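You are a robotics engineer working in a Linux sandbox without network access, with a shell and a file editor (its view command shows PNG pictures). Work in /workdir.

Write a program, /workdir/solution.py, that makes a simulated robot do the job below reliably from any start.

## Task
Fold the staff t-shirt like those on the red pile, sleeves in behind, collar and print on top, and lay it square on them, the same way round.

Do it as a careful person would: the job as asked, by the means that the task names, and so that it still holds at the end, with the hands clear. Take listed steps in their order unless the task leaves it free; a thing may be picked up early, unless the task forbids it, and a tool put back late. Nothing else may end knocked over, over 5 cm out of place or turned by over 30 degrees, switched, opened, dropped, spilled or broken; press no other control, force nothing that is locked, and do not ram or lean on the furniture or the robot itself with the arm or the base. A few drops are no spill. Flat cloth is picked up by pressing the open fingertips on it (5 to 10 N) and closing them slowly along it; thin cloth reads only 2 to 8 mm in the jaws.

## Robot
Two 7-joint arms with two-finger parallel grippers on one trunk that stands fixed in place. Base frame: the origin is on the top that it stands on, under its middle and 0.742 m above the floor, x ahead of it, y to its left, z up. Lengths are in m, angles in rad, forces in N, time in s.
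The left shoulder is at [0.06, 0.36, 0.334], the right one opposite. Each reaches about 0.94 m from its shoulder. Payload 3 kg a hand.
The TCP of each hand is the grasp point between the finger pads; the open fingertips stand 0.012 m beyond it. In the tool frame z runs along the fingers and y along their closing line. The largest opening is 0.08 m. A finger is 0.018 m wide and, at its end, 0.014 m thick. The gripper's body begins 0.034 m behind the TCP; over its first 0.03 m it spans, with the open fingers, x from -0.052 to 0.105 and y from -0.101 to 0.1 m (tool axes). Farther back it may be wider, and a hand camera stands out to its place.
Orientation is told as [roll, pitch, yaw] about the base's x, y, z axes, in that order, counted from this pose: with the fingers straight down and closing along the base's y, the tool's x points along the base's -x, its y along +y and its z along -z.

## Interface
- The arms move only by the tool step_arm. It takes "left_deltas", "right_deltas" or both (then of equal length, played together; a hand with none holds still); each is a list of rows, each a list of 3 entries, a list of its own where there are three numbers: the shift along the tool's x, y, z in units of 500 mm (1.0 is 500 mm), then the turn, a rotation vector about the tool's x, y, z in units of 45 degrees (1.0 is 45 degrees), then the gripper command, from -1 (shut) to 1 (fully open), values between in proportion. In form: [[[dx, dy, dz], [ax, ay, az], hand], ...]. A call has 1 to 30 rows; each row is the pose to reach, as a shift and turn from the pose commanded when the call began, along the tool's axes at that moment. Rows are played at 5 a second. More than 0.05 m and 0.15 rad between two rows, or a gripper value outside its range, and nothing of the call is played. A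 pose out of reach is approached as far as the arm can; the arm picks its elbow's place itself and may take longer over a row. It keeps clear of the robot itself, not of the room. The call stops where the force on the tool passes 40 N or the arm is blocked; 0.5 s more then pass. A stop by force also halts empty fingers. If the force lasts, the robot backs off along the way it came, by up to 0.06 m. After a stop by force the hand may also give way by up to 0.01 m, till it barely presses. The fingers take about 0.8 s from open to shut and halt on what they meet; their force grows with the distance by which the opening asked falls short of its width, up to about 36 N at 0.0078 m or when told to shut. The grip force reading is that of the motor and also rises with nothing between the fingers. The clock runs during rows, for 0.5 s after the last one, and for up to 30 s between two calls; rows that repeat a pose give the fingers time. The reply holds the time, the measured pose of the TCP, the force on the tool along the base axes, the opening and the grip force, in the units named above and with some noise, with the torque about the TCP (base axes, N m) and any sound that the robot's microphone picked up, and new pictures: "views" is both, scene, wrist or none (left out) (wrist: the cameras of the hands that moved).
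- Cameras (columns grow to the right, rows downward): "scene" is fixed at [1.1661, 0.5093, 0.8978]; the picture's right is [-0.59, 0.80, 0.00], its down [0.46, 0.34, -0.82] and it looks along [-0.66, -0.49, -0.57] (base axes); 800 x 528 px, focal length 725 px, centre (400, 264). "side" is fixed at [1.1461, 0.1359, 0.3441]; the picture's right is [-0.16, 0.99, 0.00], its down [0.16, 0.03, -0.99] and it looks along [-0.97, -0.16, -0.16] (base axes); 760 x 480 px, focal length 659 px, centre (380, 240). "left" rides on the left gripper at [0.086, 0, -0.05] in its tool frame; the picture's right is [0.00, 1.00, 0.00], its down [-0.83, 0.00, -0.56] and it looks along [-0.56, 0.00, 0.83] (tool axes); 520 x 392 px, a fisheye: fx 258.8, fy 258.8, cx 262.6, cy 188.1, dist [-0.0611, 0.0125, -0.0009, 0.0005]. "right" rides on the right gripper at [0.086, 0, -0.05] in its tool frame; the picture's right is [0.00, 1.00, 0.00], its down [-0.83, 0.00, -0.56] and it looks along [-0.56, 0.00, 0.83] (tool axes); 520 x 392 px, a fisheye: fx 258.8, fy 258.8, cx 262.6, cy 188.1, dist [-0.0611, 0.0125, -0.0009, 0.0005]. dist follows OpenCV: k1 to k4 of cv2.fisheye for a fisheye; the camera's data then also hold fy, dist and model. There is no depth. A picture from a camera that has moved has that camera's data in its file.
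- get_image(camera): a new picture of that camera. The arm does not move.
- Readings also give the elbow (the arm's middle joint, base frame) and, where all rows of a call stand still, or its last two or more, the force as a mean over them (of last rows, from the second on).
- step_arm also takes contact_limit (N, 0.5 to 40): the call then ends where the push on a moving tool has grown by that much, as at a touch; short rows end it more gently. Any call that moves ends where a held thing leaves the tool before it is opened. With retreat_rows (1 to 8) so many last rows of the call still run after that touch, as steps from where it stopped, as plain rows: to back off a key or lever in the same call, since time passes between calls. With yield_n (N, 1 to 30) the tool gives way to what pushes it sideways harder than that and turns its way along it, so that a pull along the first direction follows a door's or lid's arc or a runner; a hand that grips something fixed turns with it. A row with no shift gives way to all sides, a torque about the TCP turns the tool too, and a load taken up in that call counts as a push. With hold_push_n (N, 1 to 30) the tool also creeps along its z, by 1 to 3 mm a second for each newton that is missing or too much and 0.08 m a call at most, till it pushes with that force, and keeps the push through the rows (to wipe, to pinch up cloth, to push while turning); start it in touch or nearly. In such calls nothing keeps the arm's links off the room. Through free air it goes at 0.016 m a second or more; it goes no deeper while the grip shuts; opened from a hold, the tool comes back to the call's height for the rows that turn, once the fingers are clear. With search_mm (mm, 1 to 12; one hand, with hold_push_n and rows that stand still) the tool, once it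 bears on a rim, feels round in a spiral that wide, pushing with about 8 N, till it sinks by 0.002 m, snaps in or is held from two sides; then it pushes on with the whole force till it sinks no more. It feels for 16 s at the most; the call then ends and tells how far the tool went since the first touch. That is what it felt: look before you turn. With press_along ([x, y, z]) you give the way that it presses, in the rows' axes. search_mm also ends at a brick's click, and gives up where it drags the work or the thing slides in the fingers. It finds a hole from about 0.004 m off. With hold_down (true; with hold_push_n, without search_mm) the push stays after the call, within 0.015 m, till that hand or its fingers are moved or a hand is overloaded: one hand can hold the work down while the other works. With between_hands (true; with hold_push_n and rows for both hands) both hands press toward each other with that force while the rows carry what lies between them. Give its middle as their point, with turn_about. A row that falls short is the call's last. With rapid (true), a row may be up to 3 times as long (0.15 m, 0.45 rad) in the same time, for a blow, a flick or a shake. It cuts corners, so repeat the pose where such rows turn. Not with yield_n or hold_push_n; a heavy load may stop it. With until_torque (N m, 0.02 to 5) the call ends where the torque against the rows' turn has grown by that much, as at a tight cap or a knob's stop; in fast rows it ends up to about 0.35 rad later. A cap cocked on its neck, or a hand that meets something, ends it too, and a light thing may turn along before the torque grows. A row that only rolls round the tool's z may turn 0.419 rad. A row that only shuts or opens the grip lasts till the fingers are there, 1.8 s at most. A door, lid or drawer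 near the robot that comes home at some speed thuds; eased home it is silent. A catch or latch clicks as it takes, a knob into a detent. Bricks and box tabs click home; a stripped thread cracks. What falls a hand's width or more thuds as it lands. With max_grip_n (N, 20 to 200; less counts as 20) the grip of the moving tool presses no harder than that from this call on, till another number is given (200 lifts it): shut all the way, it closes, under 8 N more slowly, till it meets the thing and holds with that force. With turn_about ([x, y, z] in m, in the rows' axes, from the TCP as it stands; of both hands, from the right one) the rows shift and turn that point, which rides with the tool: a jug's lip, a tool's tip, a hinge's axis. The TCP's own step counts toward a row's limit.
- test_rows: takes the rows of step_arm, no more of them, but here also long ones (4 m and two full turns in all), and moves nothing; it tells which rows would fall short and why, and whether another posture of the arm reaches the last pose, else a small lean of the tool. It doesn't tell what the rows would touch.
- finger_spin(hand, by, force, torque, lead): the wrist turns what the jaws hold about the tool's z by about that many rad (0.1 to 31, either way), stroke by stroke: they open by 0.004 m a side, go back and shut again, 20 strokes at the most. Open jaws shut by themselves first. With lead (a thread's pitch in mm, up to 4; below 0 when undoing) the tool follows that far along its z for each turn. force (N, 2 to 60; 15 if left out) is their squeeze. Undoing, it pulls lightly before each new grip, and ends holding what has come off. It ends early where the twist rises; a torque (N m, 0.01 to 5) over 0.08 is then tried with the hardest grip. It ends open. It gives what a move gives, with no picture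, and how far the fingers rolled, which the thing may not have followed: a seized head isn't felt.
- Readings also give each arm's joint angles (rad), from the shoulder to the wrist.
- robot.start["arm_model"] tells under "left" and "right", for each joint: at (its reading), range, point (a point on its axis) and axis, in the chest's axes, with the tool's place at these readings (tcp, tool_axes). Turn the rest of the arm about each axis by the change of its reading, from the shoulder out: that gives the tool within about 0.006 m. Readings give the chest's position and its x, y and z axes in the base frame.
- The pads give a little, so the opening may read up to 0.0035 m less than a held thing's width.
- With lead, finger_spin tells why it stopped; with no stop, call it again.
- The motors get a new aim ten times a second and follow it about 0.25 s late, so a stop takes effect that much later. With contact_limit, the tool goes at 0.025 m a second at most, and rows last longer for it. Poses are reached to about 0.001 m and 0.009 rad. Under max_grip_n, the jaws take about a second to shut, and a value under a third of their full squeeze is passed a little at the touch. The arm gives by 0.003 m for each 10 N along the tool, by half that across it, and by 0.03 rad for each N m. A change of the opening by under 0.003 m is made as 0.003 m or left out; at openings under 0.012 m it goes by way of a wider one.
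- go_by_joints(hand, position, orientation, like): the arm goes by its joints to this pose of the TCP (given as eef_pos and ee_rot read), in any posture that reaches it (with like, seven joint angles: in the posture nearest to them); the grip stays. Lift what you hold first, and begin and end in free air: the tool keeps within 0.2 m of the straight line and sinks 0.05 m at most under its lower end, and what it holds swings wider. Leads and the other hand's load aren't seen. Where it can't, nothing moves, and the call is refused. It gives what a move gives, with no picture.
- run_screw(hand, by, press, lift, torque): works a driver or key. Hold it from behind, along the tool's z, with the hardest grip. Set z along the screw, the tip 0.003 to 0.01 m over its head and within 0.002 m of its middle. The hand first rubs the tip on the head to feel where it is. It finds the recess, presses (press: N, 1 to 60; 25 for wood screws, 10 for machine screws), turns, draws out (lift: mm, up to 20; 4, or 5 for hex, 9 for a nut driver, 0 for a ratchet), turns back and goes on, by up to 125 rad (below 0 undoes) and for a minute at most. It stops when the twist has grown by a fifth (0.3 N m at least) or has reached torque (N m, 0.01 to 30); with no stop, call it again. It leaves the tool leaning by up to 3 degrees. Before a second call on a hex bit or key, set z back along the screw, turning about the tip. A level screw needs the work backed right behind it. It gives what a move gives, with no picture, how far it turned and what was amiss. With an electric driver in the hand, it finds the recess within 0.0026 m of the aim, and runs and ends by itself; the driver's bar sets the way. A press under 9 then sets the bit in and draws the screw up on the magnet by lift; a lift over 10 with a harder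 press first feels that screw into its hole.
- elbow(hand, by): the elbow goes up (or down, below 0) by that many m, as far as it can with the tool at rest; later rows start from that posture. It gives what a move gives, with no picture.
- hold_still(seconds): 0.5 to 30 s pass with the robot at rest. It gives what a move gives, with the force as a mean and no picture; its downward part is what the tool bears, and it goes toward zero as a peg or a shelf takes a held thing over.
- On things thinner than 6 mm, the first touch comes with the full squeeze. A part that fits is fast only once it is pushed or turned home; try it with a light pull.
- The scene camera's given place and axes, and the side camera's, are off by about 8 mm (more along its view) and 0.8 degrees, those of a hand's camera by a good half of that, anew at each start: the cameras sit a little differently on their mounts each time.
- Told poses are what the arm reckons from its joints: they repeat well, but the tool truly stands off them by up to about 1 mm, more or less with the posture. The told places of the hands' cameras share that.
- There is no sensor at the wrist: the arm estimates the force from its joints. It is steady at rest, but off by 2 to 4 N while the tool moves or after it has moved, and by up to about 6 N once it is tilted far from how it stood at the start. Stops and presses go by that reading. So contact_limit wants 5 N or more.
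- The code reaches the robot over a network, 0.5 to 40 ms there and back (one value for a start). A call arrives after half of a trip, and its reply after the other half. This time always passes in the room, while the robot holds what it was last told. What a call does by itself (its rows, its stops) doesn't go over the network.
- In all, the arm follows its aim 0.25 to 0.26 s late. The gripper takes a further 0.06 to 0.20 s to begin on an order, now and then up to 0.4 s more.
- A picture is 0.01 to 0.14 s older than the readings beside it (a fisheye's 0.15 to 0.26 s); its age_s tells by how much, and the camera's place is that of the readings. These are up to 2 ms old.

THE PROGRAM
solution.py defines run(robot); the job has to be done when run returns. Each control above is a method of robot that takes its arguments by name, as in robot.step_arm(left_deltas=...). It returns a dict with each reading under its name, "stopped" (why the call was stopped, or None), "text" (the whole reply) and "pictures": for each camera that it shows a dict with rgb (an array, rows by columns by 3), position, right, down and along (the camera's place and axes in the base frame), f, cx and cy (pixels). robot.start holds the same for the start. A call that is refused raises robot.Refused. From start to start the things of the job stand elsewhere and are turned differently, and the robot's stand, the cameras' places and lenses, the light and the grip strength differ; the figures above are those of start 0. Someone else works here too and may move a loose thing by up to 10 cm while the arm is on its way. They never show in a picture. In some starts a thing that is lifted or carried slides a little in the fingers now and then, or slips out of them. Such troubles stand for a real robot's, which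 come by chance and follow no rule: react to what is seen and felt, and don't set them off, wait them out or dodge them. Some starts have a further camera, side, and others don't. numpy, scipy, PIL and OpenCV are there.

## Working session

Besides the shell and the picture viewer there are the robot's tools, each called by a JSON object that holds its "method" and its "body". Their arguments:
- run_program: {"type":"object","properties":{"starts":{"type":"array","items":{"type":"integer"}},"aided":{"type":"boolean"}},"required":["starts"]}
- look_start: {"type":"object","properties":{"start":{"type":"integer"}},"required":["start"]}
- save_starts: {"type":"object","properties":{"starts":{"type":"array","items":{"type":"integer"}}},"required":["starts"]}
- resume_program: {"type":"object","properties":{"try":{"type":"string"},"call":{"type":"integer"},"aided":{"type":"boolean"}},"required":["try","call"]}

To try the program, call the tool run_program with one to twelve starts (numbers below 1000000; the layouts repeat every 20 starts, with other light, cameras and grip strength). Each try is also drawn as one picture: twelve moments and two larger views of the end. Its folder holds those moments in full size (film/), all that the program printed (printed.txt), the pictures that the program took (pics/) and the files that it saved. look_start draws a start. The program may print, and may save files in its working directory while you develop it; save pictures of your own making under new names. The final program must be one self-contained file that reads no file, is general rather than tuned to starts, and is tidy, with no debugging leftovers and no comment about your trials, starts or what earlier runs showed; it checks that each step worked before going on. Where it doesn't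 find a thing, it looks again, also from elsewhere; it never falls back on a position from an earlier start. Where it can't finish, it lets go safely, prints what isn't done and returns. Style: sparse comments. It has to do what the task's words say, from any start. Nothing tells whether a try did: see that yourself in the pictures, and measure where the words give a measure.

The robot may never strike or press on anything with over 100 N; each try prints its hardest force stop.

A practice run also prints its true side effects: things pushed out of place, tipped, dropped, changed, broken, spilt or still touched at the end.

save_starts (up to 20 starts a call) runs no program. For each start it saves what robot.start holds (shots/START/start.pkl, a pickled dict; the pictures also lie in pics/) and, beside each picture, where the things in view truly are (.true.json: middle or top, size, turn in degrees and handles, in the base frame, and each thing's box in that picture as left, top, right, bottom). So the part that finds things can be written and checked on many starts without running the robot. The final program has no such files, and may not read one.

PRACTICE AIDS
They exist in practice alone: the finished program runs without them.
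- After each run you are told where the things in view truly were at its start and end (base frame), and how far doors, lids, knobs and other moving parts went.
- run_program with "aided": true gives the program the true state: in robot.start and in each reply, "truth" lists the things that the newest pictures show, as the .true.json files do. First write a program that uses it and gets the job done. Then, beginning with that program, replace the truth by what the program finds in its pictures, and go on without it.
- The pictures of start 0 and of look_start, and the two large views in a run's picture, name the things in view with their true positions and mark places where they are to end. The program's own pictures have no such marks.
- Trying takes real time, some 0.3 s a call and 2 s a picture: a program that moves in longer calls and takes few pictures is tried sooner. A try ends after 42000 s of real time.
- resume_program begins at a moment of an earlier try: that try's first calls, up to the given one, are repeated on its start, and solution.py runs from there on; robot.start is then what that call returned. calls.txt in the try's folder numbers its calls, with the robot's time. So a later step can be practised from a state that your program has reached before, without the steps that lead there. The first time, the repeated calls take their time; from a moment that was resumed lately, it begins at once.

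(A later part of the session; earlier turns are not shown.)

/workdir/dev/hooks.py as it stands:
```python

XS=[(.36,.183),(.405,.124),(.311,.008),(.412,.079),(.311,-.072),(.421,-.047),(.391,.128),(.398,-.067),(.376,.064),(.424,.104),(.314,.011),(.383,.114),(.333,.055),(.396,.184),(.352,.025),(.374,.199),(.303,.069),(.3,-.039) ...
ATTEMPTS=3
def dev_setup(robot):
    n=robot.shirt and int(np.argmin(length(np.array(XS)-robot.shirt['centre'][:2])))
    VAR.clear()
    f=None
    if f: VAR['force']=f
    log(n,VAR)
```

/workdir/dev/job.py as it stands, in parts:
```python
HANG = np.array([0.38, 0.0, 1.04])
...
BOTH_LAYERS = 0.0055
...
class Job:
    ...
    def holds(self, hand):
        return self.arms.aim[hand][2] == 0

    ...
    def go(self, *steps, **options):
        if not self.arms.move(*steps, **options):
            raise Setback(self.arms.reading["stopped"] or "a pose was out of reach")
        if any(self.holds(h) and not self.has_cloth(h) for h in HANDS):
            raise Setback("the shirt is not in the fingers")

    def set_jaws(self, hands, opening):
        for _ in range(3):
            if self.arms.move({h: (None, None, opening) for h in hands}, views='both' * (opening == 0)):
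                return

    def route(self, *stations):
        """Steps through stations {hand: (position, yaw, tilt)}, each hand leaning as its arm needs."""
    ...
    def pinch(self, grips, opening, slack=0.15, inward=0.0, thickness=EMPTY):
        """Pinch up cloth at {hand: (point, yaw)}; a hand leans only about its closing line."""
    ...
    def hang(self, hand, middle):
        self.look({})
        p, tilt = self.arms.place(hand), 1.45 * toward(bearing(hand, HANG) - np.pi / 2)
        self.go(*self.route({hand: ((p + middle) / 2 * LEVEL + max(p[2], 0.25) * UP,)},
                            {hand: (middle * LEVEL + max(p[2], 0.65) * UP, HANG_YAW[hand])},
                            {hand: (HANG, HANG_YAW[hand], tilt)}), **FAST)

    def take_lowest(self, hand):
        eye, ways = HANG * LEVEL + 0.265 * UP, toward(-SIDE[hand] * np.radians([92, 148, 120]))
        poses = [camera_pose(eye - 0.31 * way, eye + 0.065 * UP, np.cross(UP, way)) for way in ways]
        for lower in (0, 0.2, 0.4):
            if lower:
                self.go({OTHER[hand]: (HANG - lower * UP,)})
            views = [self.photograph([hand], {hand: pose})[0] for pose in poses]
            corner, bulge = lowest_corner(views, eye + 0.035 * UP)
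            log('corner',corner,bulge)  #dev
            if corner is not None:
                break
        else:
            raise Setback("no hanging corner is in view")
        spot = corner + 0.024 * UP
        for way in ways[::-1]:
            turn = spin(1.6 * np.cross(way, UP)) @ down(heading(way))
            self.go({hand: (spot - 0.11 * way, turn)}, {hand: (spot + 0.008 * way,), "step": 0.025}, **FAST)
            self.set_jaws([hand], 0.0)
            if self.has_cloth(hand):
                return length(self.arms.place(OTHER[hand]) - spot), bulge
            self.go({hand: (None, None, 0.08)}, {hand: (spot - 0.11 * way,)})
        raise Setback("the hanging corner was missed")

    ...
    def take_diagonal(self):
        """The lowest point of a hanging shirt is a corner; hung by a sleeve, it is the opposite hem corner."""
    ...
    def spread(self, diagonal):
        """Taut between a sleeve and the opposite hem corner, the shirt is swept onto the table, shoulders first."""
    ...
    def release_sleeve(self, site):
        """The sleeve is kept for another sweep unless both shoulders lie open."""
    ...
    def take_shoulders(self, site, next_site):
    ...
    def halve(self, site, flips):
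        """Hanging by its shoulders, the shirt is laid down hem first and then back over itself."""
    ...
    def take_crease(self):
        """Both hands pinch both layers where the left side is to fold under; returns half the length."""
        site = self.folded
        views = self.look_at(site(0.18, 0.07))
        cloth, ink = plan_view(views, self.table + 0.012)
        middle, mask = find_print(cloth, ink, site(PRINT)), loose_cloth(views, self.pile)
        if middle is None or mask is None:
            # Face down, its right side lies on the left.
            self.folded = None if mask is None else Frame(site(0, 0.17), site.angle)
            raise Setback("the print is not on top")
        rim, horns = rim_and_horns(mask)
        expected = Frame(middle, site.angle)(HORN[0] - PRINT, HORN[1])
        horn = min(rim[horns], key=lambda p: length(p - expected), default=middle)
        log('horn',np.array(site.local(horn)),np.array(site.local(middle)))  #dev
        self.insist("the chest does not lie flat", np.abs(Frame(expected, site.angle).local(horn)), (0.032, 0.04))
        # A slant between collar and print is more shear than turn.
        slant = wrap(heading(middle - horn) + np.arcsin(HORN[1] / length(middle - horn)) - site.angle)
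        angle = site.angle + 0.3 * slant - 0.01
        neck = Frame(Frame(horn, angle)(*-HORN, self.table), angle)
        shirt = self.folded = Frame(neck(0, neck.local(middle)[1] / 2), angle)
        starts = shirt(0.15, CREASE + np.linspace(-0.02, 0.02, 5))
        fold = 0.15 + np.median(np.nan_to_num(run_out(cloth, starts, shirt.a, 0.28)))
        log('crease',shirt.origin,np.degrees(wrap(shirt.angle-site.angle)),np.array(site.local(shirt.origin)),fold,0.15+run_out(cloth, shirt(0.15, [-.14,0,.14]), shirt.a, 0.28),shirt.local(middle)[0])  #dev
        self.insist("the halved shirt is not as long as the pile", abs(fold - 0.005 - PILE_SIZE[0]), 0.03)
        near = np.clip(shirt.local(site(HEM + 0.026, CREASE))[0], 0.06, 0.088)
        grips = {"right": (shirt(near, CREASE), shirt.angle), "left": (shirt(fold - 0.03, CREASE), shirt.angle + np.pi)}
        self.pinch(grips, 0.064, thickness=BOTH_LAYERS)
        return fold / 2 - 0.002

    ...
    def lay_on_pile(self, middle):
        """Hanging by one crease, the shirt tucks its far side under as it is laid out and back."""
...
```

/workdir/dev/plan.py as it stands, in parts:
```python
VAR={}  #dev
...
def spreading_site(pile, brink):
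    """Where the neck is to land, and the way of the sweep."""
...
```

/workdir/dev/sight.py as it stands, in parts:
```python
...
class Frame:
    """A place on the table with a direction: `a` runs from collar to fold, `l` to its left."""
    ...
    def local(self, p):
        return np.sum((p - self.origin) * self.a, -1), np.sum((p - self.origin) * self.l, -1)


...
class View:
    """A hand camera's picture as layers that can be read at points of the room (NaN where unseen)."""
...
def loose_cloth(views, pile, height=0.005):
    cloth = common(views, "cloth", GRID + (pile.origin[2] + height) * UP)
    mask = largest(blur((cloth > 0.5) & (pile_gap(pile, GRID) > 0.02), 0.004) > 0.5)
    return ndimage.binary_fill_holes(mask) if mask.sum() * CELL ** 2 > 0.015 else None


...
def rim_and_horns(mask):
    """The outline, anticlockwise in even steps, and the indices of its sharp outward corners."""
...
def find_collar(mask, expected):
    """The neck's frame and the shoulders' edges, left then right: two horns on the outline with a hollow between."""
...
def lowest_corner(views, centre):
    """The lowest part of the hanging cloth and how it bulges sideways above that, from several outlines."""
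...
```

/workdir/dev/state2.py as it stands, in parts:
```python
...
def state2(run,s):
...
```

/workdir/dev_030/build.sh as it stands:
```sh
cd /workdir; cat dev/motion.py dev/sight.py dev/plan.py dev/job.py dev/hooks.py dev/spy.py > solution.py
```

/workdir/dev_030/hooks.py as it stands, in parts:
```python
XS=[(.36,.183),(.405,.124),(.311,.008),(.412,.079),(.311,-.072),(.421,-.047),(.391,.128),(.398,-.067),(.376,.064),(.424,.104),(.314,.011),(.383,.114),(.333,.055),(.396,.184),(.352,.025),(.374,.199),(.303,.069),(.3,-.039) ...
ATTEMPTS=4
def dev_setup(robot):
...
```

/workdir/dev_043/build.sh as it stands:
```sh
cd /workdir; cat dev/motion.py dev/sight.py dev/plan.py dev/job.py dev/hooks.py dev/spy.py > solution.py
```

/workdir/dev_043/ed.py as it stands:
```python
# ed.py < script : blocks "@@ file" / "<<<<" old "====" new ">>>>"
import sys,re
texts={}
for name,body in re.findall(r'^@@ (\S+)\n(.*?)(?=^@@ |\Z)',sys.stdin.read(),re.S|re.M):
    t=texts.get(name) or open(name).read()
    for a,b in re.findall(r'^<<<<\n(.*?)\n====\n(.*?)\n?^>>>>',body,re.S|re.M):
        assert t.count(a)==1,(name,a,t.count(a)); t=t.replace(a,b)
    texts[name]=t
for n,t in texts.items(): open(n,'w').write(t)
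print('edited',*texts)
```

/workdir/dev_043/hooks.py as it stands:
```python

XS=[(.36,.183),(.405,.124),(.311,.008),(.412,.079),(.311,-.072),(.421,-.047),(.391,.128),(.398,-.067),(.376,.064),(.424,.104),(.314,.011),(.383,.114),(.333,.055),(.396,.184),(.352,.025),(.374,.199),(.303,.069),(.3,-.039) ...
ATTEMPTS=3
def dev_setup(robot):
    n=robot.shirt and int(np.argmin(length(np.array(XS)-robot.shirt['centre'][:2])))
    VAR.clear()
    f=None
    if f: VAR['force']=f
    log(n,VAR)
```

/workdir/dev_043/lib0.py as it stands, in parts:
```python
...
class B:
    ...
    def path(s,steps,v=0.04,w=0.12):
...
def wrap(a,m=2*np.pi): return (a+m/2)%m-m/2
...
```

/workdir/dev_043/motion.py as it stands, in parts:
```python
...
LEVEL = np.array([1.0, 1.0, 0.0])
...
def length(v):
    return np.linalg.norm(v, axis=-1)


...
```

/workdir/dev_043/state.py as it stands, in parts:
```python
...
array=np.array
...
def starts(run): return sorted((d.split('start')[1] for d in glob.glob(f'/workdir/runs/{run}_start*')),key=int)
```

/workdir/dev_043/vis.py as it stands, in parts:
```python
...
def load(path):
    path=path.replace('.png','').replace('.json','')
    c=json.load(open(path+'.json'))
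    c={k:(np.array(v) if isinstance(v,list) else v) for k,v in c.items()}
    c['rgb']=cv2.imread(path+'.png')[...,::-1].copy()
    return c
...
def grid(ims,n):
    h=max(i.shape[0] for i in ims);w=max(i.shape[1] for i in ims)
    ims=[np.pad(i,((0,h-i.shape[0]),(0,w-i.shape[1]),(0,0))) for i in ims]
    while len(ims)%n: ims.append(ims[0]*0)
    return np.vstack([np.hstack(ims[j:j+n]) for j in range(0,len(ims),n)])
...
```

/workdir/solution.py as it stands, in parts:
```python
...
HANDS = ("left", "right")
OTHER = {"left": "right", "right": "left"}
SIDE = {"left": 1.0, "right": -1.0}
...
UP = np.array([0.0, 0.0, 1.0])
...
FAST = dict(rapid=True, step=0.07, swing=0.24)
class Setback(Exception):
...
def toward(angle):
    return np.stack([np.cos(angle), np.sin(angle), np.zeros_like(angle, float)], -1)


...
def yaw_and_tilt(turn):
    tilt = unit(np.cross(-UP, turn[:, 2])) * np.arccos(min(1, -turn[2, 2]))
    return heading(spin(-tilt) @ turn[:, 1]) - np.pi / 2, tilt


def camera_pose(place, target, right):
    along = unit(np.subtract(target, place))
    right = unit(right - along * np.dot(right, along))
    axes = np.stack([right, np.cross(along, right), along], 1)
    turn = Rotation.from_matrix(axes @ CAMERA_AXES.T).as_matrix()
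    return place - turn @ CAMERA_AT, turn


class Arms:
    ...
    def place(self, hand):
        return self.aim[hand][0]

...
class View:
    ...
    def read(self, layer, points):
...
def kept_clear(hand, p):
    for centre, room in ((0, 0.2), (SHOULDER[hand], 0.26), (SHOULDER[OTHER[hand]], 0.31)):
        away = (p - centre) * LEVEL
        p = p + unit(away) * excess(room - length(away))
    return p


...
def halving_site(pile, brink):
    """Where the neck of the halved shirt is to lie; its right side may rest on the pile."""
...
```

View /workdir/v/a.jpg

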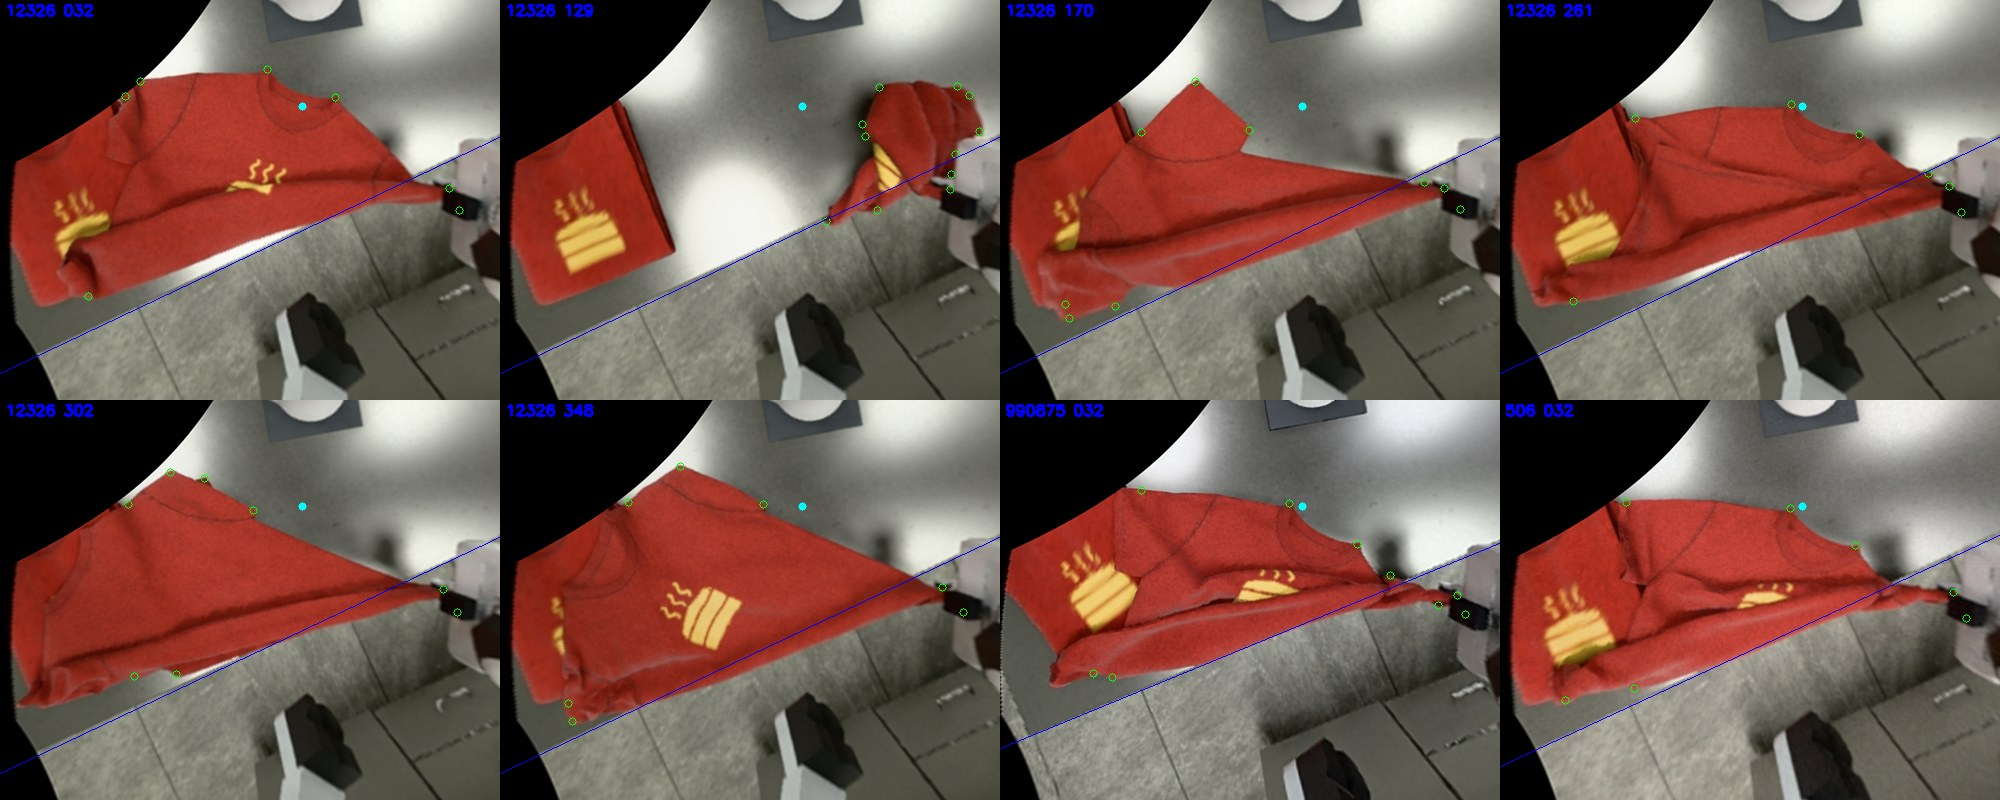

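```bash
cd /workdir && grep -h '^span' runs/0{29,30,36,37,42}_start*/log.txt | awk '{printf "%.2f\n",$2}' | sort | uniq -c | tr '\n' ';'; echo; cat > /tmp/nb.py <<'E'
import sys; sys.path.insert(0,'/workdir/dev')
from state2 import *
for run in('044','045','046'):
  for s in starts(run):
    d,trim,pile,b=state2(run,s)
    r=spreading_site(pile,b); site=Frame(r(0.013,0.005),r.angle-.33)
    for f in sorted(glob.glob(d+'/pics/*_right.png'))[8:16]:
        c=load(f)
        if c['along'][2]>-.7 or abs(c['position'][1])>.6: continue
        m=loose_cloth([View(c,trim['right'])],pile)
        fo=m is not None and find_collar(m,site)
        if fo:
            neck,e=fo; rim,h=rim_and_horns(m)
            print(s,f[-13:-10],'neck-brink %.3f site-brink %.3f'%(b.local(neck.origin)[0],b.local(site.origin)[0]),'in site',np.round(site.local(neck.origin),3),'ang %.2f'%wrap(neck.angle-site.angle),'horn d %.3f'%length((rim[h]-site(0,.09))*LEVEL).min()); break
    else: print(s,'none')
E
python3 /tmp/nb.py
```

```text
      1 0.41;      1 0.42;      3 0.43;      6 0.44;      1 0.45;      2 0.46;      3 0.47;      7 0.48;      5 0.49;      3 0.50;      1 0.52;      1 0.53;      1 0.58;      3 0.61;      1 0.62;      1 0.64;      1 0.66;      1 0.67;      1 0.68;     14 0.69;     31 0.70;     21 0.71;      3 0.72;     12 0.73;     19 0.74;      9 0.75;      1 0.76;      2 0.77;
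402 033 neck-brink -0.268 site-brink -0.248 in site [-0.026 -0.008] ang -0.05 horn d 0.043
404 038 neck-brink -0.270 site-brink -0.227 in site [-0.041 -0.019] ang -0.04 horn d 0.066
409 034 neck-brink -0.309 site-brink -0.297 in site [-0.011 -0.004] ang -0.04 horn d 0.032
412 036 neck-brink -0.287 site-brink -0.261 in site [-0.028 -0.013] ang -0.01 horn d 0.050
414 034 neck-brink -0.306 site-brink -0.296 in site [-0.003 -0.013] ang 0.01 horn d 0.035
415 033 neck-brink -0.260 site-brink -0.218 in site [-0.034 -0.025] ang -0.03 horn d 0.061
416 033 neck-brink -0.319 site-brink -0.296 in site [-0.031 -0.011] ang -0.03 horn d 0.050
417 043 neck-brink -0.301 site-brink -0.278 in site [-0.077  0.038] ang -0.04 horn d 0.093
419 035 neck-brink -0.360 site-brink -0.343 in site [-0.017 -0.004] ang -0.04 horn d 0.034
420 033 neck-brink -0.275 site-brink -0.245 in site [-0.025 -0.018] ang -0.03 horn d 0.049
423 055 neck-brink -0.280 site-brink -0.235 in site [-0.045 -0.018] ang -0.10 horn d 0.060
433 033 neck-brink -0.255 site-brink -0.237 in site [-0.021 -0.001] ang -0.08 horn d 0.035
501 035 neck-brink -0.277 site-brink -0.259 in site [-0.021 -0.002] ang -0.06 horn d 0.035
505 040 neck-brink -0.293 site-brink -0.257 in site [-0.048  0.   ] ang -0.18 horn d 0.051
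506 032 neck-brink -0.152 site-brink -0.216 in site [0.042 0.049] ang -0.19 horn d 0.054
507 041 neck-brink -0.300 site-brink -0.266 in site [-0.039 -0.009] ang 0.00 horn d 0.060
508 034 neck-brink -0.282 site-brink -0.249 in site [-0.028 -0.018] ang -0.05 horn d 0.052
510 041 neck-brink -0.275 site-brink -0.238 in site [-0.043 -0.015] ang -0.14 horn d 0.055
511 032 neck-brink -0.266 site-brink -0.241 in site [-0.038  0.005] ang 0.04 horn d 0.057
515 034 neck-brink -0.254 site-brink -0.220 in site [-0.024 -0.024] ang 0.01 horn d 0.055
518 041 neck-brink -0.258 site-brink -0.246 in site [-0.031  0.008] ang -0.07 horn d 0.042
523 032 neck-brink -0.250 site-brink -0.236 in site [-0.015 -0.004] ang -0.05 horn d 0.033
529 033 neck-brink -0.311 site-brink -0.296 in site [-0.014 -0.004] ang -0.03 horn d 0.035
537 042 neck-brink -0.293 site-brink -0.273 in site [-0.075  0.041] ang -0.04 horn d 0.092
12326 032 neck-brink -0.255 site-brink -0.223 in site [-0.028 -0.017] ang -0.06 horn d 0.052
45689 035 neck-brink -0.314 site-brink -0.293 in site [-0.02  -0.008] ang -0.03 horn d 0.041
71840 034 neck-brink -0.274 site-brink -0.239 in site [-0.031 -0.02 ] ang -0.03 horn d 0.054
104454 032 neck-brink -0.306 site-brink -0.273 in site [-0.04  -0.008] ang -0.06 horn d 0.054
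263902 033 neck-brink -0.277 site-brink -0.250 in site [-0.026 -0.016] ang -0.02 horn d 0.050
359119 035 neck-brink -0.354 site-brink -0.335 in site [-0.021 -0.001] ang -0.07 horn d 0.034
530172 036 neck-brink -0.290 site-brink -0.259 in site [-0.03  -0.017] ang -0.02 horn d 0.053
682296 034 neck-brink -0.324 site-brink -0.299 in site [-0.03  -0.013] ang -0.03 horn d 0.050
777013 035 neck-brink -0.275 site-brink -0.239 in site [-0.033 -0.014] ang -0.05 horn d 0.054
841561 034 neck-brink -0.280 site-brink -0.256 in site [-0.023 -0.01 ] ang -0.03 horn d 0.044
918344 034 neck-brink -0.259 site-brink -0.222 in site [-0.037 -0.015] ang -0.06 horn d 0.056
990875 032 neck-brink -0.160 site-brink -0.218 in site [0.035 0.048] ang -0.20 horn d 0.052
```

```bash
cd /workdir && cp -r dev /tmp/dev_045 && python3 dev/ed.py <<'E'
@@ dev/job.py
<<<<
HANG_YAW = {"left": 0.55, "right": 3.54}
====
HANG_YAW = {"left": 0.55, "right": 3.54}
APPROACHES = {h: toward(-SIDE[h] * np.radians([92, 148, 120])) for h in HANDS}
ASIDE = {h: (np.array([0.36, 0.69 * SIDE[h], 0.36]), -0.3 * SIDE[h]) for h in HANDS}
>>>>
<<<<
        self.attempt, self.laid = 0, False
====
        self.by_hem = self.halved = self.laid = False
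        self.attempt = 0
>>>>
<<<<
        aside = {h: (np.array([0.36, 0.69 * SIDE[h], 0.36]), -0.3 * SIDE[h]) for h in free}
        steps = self.route(*filter(None, [rise, aside | station]))
====
        steps = self.route(*filter(None, [rise, {h: ASIDE[h] for h in free} | station]))
>>>>
<<<<
            self.go(*self.route({h: (kept_clear(h, spot + 0.134 * UP), *yaw_and_tilt(turn))}), **FAST)
====
            other = self.arms.place(OTHER[h])
            make_way = ASIDE if other[2] > 0.2 and length(other - ASIDE[OTHER[h]][0]) > 0.1 else {}
            self.go(*self.route(make_way | {h: (kept_clear(h, spot + 0.134 * UP), *yaw_and_tilt(turn))}), **FAST)
>>>>
<<<<
        eye, ways = HANG * LEVEL + 0.265 * UP, toward(-SIDE[hand] * np.radians([92, 148, 120]))
        poses = [camera_pose(eye - 0.31 * way, eye + 0.065 * UP, np.cross(UP, way)) for way in ways]
====
        eye = HANG * LEVEL + 0.265 * UP
        poses = [camera_pose(eye - 0.31 * way, eye + 0.065 * UP, np.cross(UP, way)) for way in APPROACHES[hand]]
>>>>
<<<<
            if corner is not None:
                break
        else:
            raise Setback("no hanging corner is in view")
        spot = corner + 0.024 * UP
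        for way in ways[::-1]:
====
            if corner is not None and corner[2] < 0.43:
                spot = corner + 0.024 * UP
                self.seize(hand, spot)
                return length(self.arms.place(OTHER[hand]) - spot), bulge
        raise Setback("no hanging corner is in view")

    def seize(self, hand, spot):
        for way in APPROACHES[hand][::-1]:
>>>>
<<<<
                return length(self.arms.place(OTHER[hand]) - spot), bulge
            self.go({hand: (None, None, 0.08)}, {hand: (spot - 0.11 * way,)})
        raise Setback("the hanging corner was missed")
====
                return
            self.go({hand: (None, None, 0.08)}, {hand: (spot - 0.11 * way,)})
        raise Setback("the hanging shirt was missed")

    def change_hands(self):
        """The right hand takes the hanging shirt just under the left one's fingertips."""
        self.hang("left", HANG)
        self.go({"left": (HANG - 0.2 * UP,)})
        self.seize("right", HANG - 0.29 * UP + 0.015 * self.arms.aim["left"][1][:, 2])
        self.set_jaws(["left"], 0.08)
>>>>
<<<<
        if bulge @ toward(3.6) < 0.035:
====
        if bulge @ toward(3.84) + 0.6 * length(bulge) < 0.04:
>>>>
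<<<<
        middle = HANG if any(map(self.holds, HANDS)) else
====
        if self.by_hem and self.holds("left"):
            self.change_hands()
        self.by_hem = False
        middle = HANG if any(map(self.holds, HANDS)) else
>>>>
<<<<
            if span > 0.66:
====
            if span > 0.675:
>>>>
<<<<
        found = None if cloth is None else find_collar(cloth, site)
====
        if cloth is None:
            return None, None
        rim, horns = rim_and_horns(cloth)
        found = find_collar(cloth, site)
        self.by_hem = not found and np.all(length(rim[horns] - site(0, 0.09)) > 0.1)
>>>>
<<<<
        p = self.arms.place("left")
        if not neck or neck.local(p)[1] < 0.235:
            if neck or self.attempt % 2:
                inward = kept_clear("left", p - 0.12 * self.brink.a + 0.03 * UP)
====
        p = self.arms.place("left")
        if VAR.pop('swap',0): self.by_hem=True  #dev
        if self.by_hem:
            raise Setback("the shirt is held by its hem")
        if neck and (neck.origin - site.origin) @ self.brink.a > 0.025:
            raise Setback("the sleeve is twisted")
        if not neck or neck.local(p)[1] < 0.235:
            if neck or self.attempt % 2:
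                inward = kept_clear("left", p - 0.15 * self.brink.a + 0.03 * UP)
>>>>
<<<<
    def take_crease(self):
        """Both hands pinch both layers where the left side is to fold under; returns half the length."""
====
    def find_crease(self):
        """The grips along the line where the left side is to fold under, and half the shirt's length."""
>>>>
<<<<
        self.pinch(grips, 0.064, thickness=BOTH_LAYERS)
        return fold / 2 - 0.002
====
        return grips, fold / 2 - 0.002
>>>>
<<<<
        site, self.spread_on = self.spread_on, None
        if not site:
            site = self.spread(self.take_diagonal())
            self.release_sleeve(site)
            self.spread_on = site
        next_site = halving_site(self.pile, self.brink)
        self.halve(next_site, self.take_shoulders(site, next_site))
        self.lay_on_pile(self.take_crease())
====
        # A shirt that lies spread or halved gets one more try from there.
        site, halved, self.spread_on, self.halved = self.spread_on, self.halved, None, False
        if not site and not halved:
            site = self.spread(self.take_diagonal())
            self.release_sleeve(site)
            self.spread_on = site
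        if not halved:
            next_site = halving_site(self.pile, self.brink)
            self.halve(next_site, self.take_shoulders(site, next_site))
        grips, middle = self.find_crease()
        self.halved = not halved
        self.pinch(grips, 0.064, thickness=BOTH_LAYERS)
        if VAR.pop('crease',0): raise Setback('FORCED crease')  #dev
        self.halved = False
        self.lay_on_pile(middle)
>>>>
E
grep -n "BACK_LENGTH" dev/*.py | head; cat dev/patch.py | head -40
python3 dev/state2.py 046 12326 "{}" 'job.folded=halving_site(job.pile,job.brink); job.halved=True; job.attempt=0; job.fold_shirt(); job.check_pile()' && python3 -c "import ast;ast.parse(open('solution.py').read())"
```

```text
edited dev/job.py
dev/job.py:7:BACK_LENGTH = 0.66
S=solution
S.lowest_corner=lambda v,a:(np.array([.39,.02,.29]),np.array([float(os.environ.get('B',-.06)),0,0]))
S.find_collar=lambda m,e:(e,[e(-.016+np.arange(70)*.0025*.45,s*(.08+np.arange(70)*.0025*.89))*S.LEVEL for s in(1,-1)])
def patched(name,**fake):
    o=getattr(S.Job,name)
    def f(s,*a):
        old={k:getattr(S,k) for k in fake}
        for k,v in fake.items(): setattr(S,k,(lambda v,n:lambda *a:v(n))(v,s.folded))
        try: return o(s,*a)
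        finally:
            for k,v in old.items(): setattr(S,k,v)
    setattr(S.Job,name,f)
patched('take_crease',run_out=lambda n:np.array([.2]),rim_and_horns=lambda n:(np.array([n(-.016,.08)*S.LEVEL]),[0]),find_print=lambda n:n(.24)*S.LEVEL,loose_cloth=lambda n:1)
patched('look_at_collar',loose_cloth=lambda n:1)
patched('check_pile',find_print=lambda n:n(.24)*S.LEVEL,sides=lambda n:(0,0,*np.array([[.14],[.14],[.17],[.18]])))
Fake.elbow=lambda s,**k:dict(s.st)
Fake.go_by_joints=lambda s,**k:dict(s.st)
S.find_hem=lambda c,s:np.array([.04,.22])
if os.environ.get('FAR'):
    _lp=S.Job.locate_pile
    def lp(s):
        _lp(s); d=np.array([.105,-.027,0]); s.pile.origin+=d; s.brink.origin+=d
        S.find_pile=lambda v,t,near,fit=0:None
    S.Job.locate_pile=lp
```

{"method": "resume_program", "body": {"try": "046_start12326", "call": 45, "aided": true}}

```text
start 12326: the program ran to its end; ended at 215 s after 45 calls; force stops 0; side effects: none; picture: runs/047_start12326/film.png
truly, at the start (base frame, m): staff t-shirt middle [0.391, 0.128, 0.042], its own corners (two of the hem, then the upper outer ends) [[0.359, 0.216, 0.003], [0.413, 0.122, -0.001], [0.249, 0.172, 0.009], [0.431, 0.21, -0.001]], the middle of its top edge [0.389, 0.013, 0.003], 12% lying open; folded staff t-shirt middle [0.381, -0.168, 0.027], turned 103.0 degrees; folded staff t-shirt middle [0.385, -0.161, 0.008], turned 100.0 degrees
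truly, at the end (base frame, m): staff t-shirt middle [0.391, -0.164, 0.048], its own corners (two of the hem, then the upper outer ends) [[0.279, -0.199, 0.04], [0.27, -0.149, 0.05], [0.332, -0.221, 0.048], [0.318, -0.115, 0.038]], the middle of its top edge [0.218, -0.201, 0.039], 28% lying open; folded staff t-shirt middle [0.381, -0.168, 0.027], turned 103.0 degrees; folded staff t-shirt middle [0.385, -0.161, 0.008], turned 100.0 degrees
```

```bash
cd /workdir; grep -v '^   state\|^   truth' runs/047_start12326/log.txt | cut -c1-210 | head -40; grep insist runs/047_start12326/log.txt; cat > /tmp/bl.py <<'E'
import sys; sys.path.insert(0,'/workdir/dev')
from state2 import *
d,trim,pile,b=state2('046',990875)
V=[View(load(d+f'/pics/{n}_right.png'),trim['right']) for n in('017','019','020')]
print(lowest_corner(V,np.array([.38,0,.3])))
E
python3 /tmp/bl.py
```

```text
   pile {'centre': [0.381, -0.168, 0.027], 'yaw': 103.0}
# 1 look/photograph t 116.9 l[0.377, 0.027, 0.399] w0.0799 r[0.358, -0.69, 0.361] w0.0797 ['scene', 'right', 'left']  
horn [-0.0253, 0.0561] [0.2282, -0.0184]
insist the chest does not lie flat [0.0025, 0.0031] [0.032, 0.04]
crease [0.1993, -0.0915, -0.002] -0.3634 [-0.0098, -0.0192] 0.337 [0.349, 0.335, 0.337] 0.2379
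insist the halved shirt is not as long as the pile 0.013 0.03
pinch {'right': ([0.221, 0.07, -0.002], 0.43, 0.0, -0.04, 0.0), 'left': ([0.421, 0.162, -0.002], 3.57, 0.0, -0.28, 0.0)}
# 2 fold_shirt/pinch t 120.8 l[0.358, 0.693, 0.357] w0.0799 r[0.219, 0.07, 0.147] w0.0797   
# 3 fold_shirt/pinch t 122.2 r[0.221, 0.07, 0.039] w0.0637   
# 4 pinch/touch t 124.3 r[0.221, 0.07, 0.016] w0.0638  stopped in row 8 (right hand): the force on the tool changed by as much as was asked; the commanded pose now lies on the row's line, as far along as the to
# 5 fold_shirt/pinch t 128.5 l[0.42, 0.163, 0.147] w0.0799   
# 6 raise_elbows/untwist t 132.0 l[0.421, 0.162, 0.24] w0.0799   
# 7 fold_shirt/pinch t 133.7 l[0.42, 0.162, 0.04] w0.0638   
# 8 pinch/touch t 135.7 l[0.42, 0.162, 0.017] w0.0638  stopped in row 8 (left hand): the force on the tool changed by as much as was asked; the commanded pose now lies on the row's line, as far along as the too
# 9 pinch/press_and_shut t 139.3 r[0.222, 0.072, 0.015] w0.0064 ['scene', 'right']  
# 10 pinch/press_and_shut t 142.4 l[0.42, 0.161, 0.016] w0.0076 ['scene', 'left']  
# 11 fold_shirt/lay_on_pile t 145.6 l[0.48, 0.038, 0.335] w0.0074 r[0.276, -0.056, 0.335] w0.0064 ['scene']  
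# 12 fold_shirt/lay_on_pile t 148.6 l[0.474, 0.101, 0.575] w0.0073 r[0.253, 0.052, 0.575] w0.0064 ['scene', 'right', 'left']  
# 13 follow_pile/photograph t 149.6 r[0.253, 0.052, 0.575] w0.0064 ['scene', 'right']  
fit 0.9808
follow (array([-0.0062,  0.0023]), np.float64(0.017778600442406277))
# 14 fold_shirt/lay_on_pile t 151.9 l[0.492, 0.024, 0.576] w0.0073 r[0.27, -0.025, 0.574] w0.0064   
# 15 fold_shirt/lay_on_pile t 153.9 l[0.506, -0.04, 0.546] w0.0073 r[0.282, -0.075, 0.545] w0.0064   
# 16 fold_shirt/lay_on_pile t 157.5 l[0.559, -0.282, 0.314] w0.0071 r[0.335, -0.308, 0.315] w0.0064 ['scene', 'right', 'left']  
# 17 fold_shirt/lay_on_pile t 161.8 l[0.498, -0.018, 0.072] w0.0071 r[0.282, -0.072, 0.071] w0.0063 ['scene', 'right', 'left']  
# 18 lay_on_pile/set_jaws t 167.3 l[0.499, -0.017, 0.072] w0.0351 r[0.282, -0.072, 0.071] w0.0353   
# 19 fold_shirt/lay_on_pile t 169.4 l[0.533, 0.022, 0.117] w0.0351 r[0.282, -0.032, 0.128] w0.0353   
# 20 pat_edges/look t 173.9 l[0.36, 0.69, 0.358] w0.0799 r[0.359, -0.69, 0.359] w0.0795   
# 21 fold_shirt/pat_edges t 176.7 r[0.252, -0.078, 0.09] w0.0795   
# 22 fold_shirt/pat_edges t 179.0 r[0.253, -0.078, 0.064] w0.0494  stopped in row 9 (right hand): the force on the tool changed by as much as was asked; the commanded pose now lies on the row's line, as far alo
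# 23 fold_shirt/pat_edges t 179.9 r[0.252, -0.078, 0.127] w0.0496   
# 24 fold_shirt/pat_edges t 181.1 r[0.38, -0.049, 0.092] w0.0496   
# 25 fold_shirt/pat_edges t 183.8 r[0.38, -0.049, 0.06] w0.0496  stopped in row 11 (right hand): the force on the tool changed by as much as was asked; the commanded pose now lies on the row's line, as far alon
# 26 fold_shirt/pat_edges t 184.7 r[0.38, -0.048, 0.126] w0.0496   
# 27 fold_shirt/pat_edges t 185.8 r[0.496, -0.022, 0.092] w0.0496   
# 28 fold_shirt/pat_edges t 188.5 r[0.498, -0.023, 0.06] w0.0496  stopped in row 11 (right hand): the force on the tool changed by as much as was asked; the commanded pose now lies on the row's line, as far alo
# 29 fold_shirt/pat_edges t 189.4 r[0.496, -0.022, 0.128] w0.0496   
# 30 fold_shirt/pat_edges t 190.5 r[0.511, -0.085, 0.092] w0.0496   
# 31 fold_shirt/pat_edges t 193.2 r[0.511, -0.084, 0.058] w0.0496  stopped in row 11 (right hand): the force on the tool changed by as much as was asked; the commanded pose now lies on the row's line, as far al
# 32 fold_shirt/pat_edges t 194.1 r[0.511, -0.086, 0.128] w0.0496   
insist the chest does not lie flat [0.0025, 0.0031] [0.032, 0.04]
insist the halved shirt is not as long as the pile 0.013 0.03
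insist the shirt is not in the middle of the pile [0.0085, 0.0027] [0.033, 0.028]
insist the shirt sticks out over the pile [0.007, 0.008, -0.0025, 0.0195] [0.031, 0.03, 0.035, 0.034]
(array([0.41352484, 0.06649068, 0.32      ]), array([ 0.00275509, -0.06847949,  0.        ]))
```

```bash
cd /workdir && sed -i '/^BACK_LENGTH/d' dev/job.py && sed -i "s/patched('take_crease'/patched('find_crease'/; s/patched('look_at_collar',loose_cloth=lambda n:1)/patched('look_at_collar',loose_cloth=lambda n:1,rim_and_horns=lambda n:(np.zeros((1,3)),[0]))/" dev/patch.py && python3 dev/state2.py 046 990875 "{}" 'job.swing_clear("left",np.array([.00276,-.0685,0])); site=job.spread(DIAGONAL); job.release_sleeve(site); job.look_at_collar(site)' && python3 -c "import ast;ast.parse(open('solution.py').read())"
```

```text
(no output)
```

{"method": "resume_program", "body": {"try": "046_start990875", "call": 17, "aided": true}}

```text
start 990875: the program ran to its end; ended at 75 s after 12 calls; force stops 0; side effects: none; picture: runs/048_start990875/film.png
truly, at the start (base frame, m): staff t-shirt middle [0.374, 0.199, 0.036], its own corners (two of the hem, then the upper outer ends) [[0.345, 0.288, -0.003], [0.395, 0.192, -0.006], [0.233, 0.248, 0.004], [0.417, 0.28, -0.007]], the middle of its top edge [0.368, 0.084, -0.003], 12% lying open; folded staff t-shirt middle [0.329, -0.141, 0.022], turned 117.0 degrees; folded staff t-shirt middle [0.331, -0.133, 0.002], turned 115.0 degrees
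truly, at the end (base frame, m): staff t-shirt middle [0.452, 0.137, 0.004], its own corners (two of the hem, then the upper outer ends) [[0.517, -0.198, 0.037], [0.366, 0.018, 0.037], [0.538, 0.447, -0.137], [0.215, -0.015, 0.014]], the middle of its top edge [0.32, 0.316, -0.006], 47% lying open
```

```bash
cd /workdir && grep -v '^   state\|^   truth' runs/048_start990875/log.txt | cut -c1-200; python3 - <<'E'
import sys,glob,cv2; sys.path.insert(0,'/workdir/dev')
from vis import grid
fs=sorted(glob.glob('/workdir/runs/048_start990875/c*_right.png')); print(fs)
cv2.imwrite('/workdir/v/a.jpg',grid([cv2.imread(f) for f in fs],2),[1,85])
E
```

```text
   pile {'centre': [0.329, -0.141, 0.022], 'yaw': 117.0}
swing left 1 0.0278
# 1 swing_clear t 46.2 r[0.68, -0.0, 0.42] w0.0034 ['scene']  
spread [0.3, 0.3, -0.007] -10.0 0.6866 [0.291, -0.4516] [0.2859, -0.4218]
# 2 spread t 52.5 l[0.249, 0.512, 0.302] w0.0044 r[0.135, -0.121, 0.654] w0.0032   
# 3 spread/raise_elbows t 53.9 l[0.25, 0.512, 0.303] w0.0044   ['left hand out of reach, approached as far as the arm can: row 1']
# 4 spread t 56.3 l[0.515, 0.516, 0.034] w0.0044 r[0.399, -0.116, 0.384] w0.0032 ['scene']  
# 5 spread t 59.3 r[0.508, -0.165, 0.083] w0.0032   
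# 6 spread/set_jaws t 60.6 r[0.508, -0.165, 0.083] w0.0801   
# 7 look/photograph t 63.7 r[0.343, 0.202, 0.41] w0.0801 ['scene', 'right']  
collar 0.9032
neck [0.3085, 0.311, -0.007] -35.3449 [-0.0086, 0.0048] [0.4548, 0.468, 0.0] [0.2282, 0.1175, 0.0]
slope 0.4209
sleeve 0.218 0.0002 0.2848
# 8 release_sleeve t 65.0 l[0.547, 0.512, 0.033] w0.0044   
# 9 release_sleeve t 67.3 l[0.626, 0.498, 0.017] w0.0163   
# 10 release_sleeve/set_jaws t 68.6 l[0.626, 0.498, 0.017] w0.0799   
# 11 look/photograph t 73.2 l[0.391, 0.249, 0.395] w0.0799 r[0.36, -0.69, 0.36] w0.0801 ['scene', 'right', 'left']  
# 12 look/raise_elbows t 75.3 r[0.361, -0.69, 0.359] w0.0801   ['right hand out of reach, approached as far as the arm can: row 1']
collar 0.6902
neck [0.3178, 0.3188, -0.007] -36.5055 [-0.0042, 0.0161] [0.4745, 0.4604, 0.0] [0.2333, 0.1276, 0.0]
['/workdir/runs/048_start990875/c007_right.png', '/workdir/runs/048_start990875/c011_right.png']
```

View /workdir/v/a.jpg

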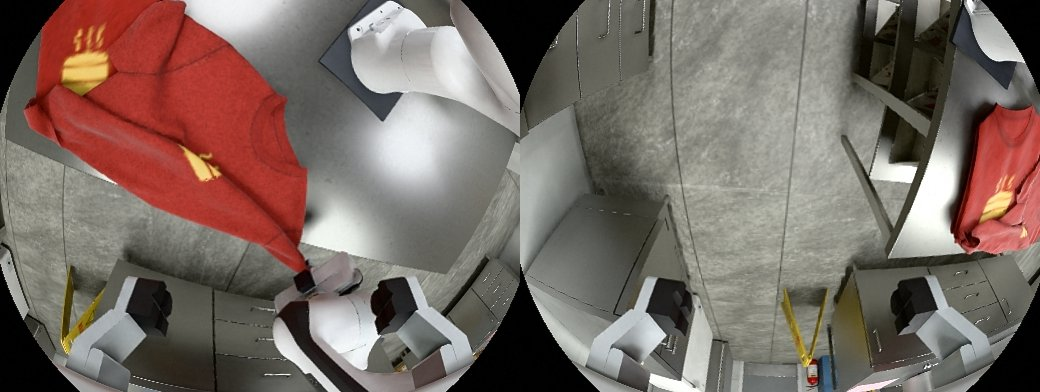

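```bash
cd /workdir && python3 - <<'E'
import re
t=open('dev/hooks.py').read()
t=t.replace("ATTEMPTS=3","ATTEMPTS=4").replace("    f=None\n","    f=None\n    VAR['crease' if n in (0,9,12,18) else 'swap']=1\n")
open('dev/hooks.py','w').write(t)
E
sh dev/build.sh && python3 dev/fake.py 5 && grep -v '^   state\|^   truth' /tmp/fk/log.txt | cut -c1-170 | sed -n 25,70p
```

```text
Attempt 1: the shirt is held by its hem.
5 254 115 13.0
# 17 look/raise_elbows t 24.5 r[0.36, -0.69, 0.36] w0.08   
# 18 take_diagonal/hang t 28.2 l[0.38, 0.0, 1.04] w0.005   
# 19 fetch_pile/push_pile t 31.9 r[0.777, -0.443, 0.175] w0.08   
# 20 fetch_pile/push_pile t 38.4 r[0.713, -0.31, 0.015] w0.025 ['right']  
# 21 fetch_pile/push_pile t 39.1 r[0.736, -0.337, 0.03] w0.025   
# 22 look/photograph t 42.8 r[0.595, -0.298, 0.388] w0.08 ['right']  
fit 0.8654
slid [-0.009, -0.05, -20.707] [-0.001, 0.006, -0.389]
# 23 push_pile/look t 44.7 r[0.36, -0.69, 0.36] w0.08   
# 24 look/raise_elbows t 44.7 r[0.36, -0.69, 0.36] w0.08   
# 25 take_lowest/photograph t 47.2 r[0.388, -0.231, 0.325] w0.08 ['right']  
# 26 take_lowest/photograph t 49.1 r[0.576, -0.122, 0.325] w0.08 ['right']  
# 27 take_lowest/photograph t 50.6 r[0.496, -0.2, 0.325] w0.08 ['right']  
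corner [0.39, 0.02, 0.29] [-0.06, 0.0, 0.0]
# 28 take_lowest/seize t 52.5 r[0.386, 0.027, 0.314] w0.08   
# 29 seize/set_jaws t 53.2 r[0.386, 0.027, 0.314] w0.005 ['right']  
span 0.7263
swing left 1 0.0538
# 30 take_diagonal/swing_clear t 55.7 r[0.68, -0.0, 0.42] w0.005   
spread [0.28, -0.03, -0.008] 20.0 0.6888 [0.3366, -0.459] [0.3292, -0.4276]
# 31 fold_shirt/spread t 60.4 l[0.127, 0.127, 0.302] w0.005 r[0.352, -0.49, 0.661] w0.005   
# 32 spread/raise_elbows t 60.4 l[0.127, 0.127, 0.302] w0.005   
# 33 spread/raise_elbows t 60.4 r[0.352, -0.49, 0.661] w0.005   
# 34 fold_shirt/spread t 62.7 l[0.354, 0.263, 0.032] w0.005 r[0.579, -0.354, 0.391] w0.005   
# 35 fold_shirt/spread t 66.0 r[0.736, -0.319, 0.082] w0.005   
# 36 spread/set_jaws t 66.7 r[0.736, -0.319, 0.082] w0.08   
# 37 look/photograph t 69.8 r[0.379, -0.012, 0.394] w0.08 ['right']  
neck [0.2905, -0.0209, -0.008] 1.0924 [0.0, 0.0] [0.3358, 0.1891, -0.0] [0.3437, -0.2289, -0.0]
SETBACK 0 the shirt is held by its hem
# 38 regroup/set_jaws t 70.5 r[0.379, -0.012, 0.394] w0.08   
# 39 hang/look t 73.0 r[0.36, -0.69, 0.36] w0.08   
# 40 look/raise_elbows t 73.0 r[0.36, -0.69, 0.36] w0.08   
# 41 change_hands/hang t 78.7 l[0.38, -0.0, 1.04] w0.005   
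# 42 take_diagonal/change_hands t 80.2 l[0.38, -0.0, 0.84] w0.005   
# 43 change_hands/seize t 83.9 r[0.386, -0.004, 0.75] w0.08   
# 44 seize/set_jaws t 84.6 r[0.386, -0.004, 0.75] w0.005 ['right']  
# 45 change_hands/set_jaws t 85.3 l[0.38, -0.0, 0.84] w0.08   
# 46 hang/look t 88.4 l[0.36, 0.69, 0.36] w0.08   
# 47 look/raise_elbows t 88.4 l[0.36, 0.69, 0.36] w0.08   
# 48 take_diagonal/hang t 93.5 r[0.38, -0.0, 1.04] w0.005   
# 49 take_lowest/photograph t 96.0 l[0.388, 0.231, 0.325] w0.08 ['left']  
# 50 take_lowest/photograph t 97.9 l[0.576, 0.122, 0.325] w0.08 ['left']  
# 51 take_lowest/photograph t 99.4 l[0.496, 0.2, 0.325] w0.08 ['left']  
corner [0.39, 0.02, 0.29] [-0.06, 0.0, 0.0]
# 52 take_lowest/seize t 101.3 l[0.386, 0.013, 0.314] w0.08   
# 53 seize/set_jaws t 102.0 l[0.386, 0.013, 0.314] w0.005 ['left']  
```

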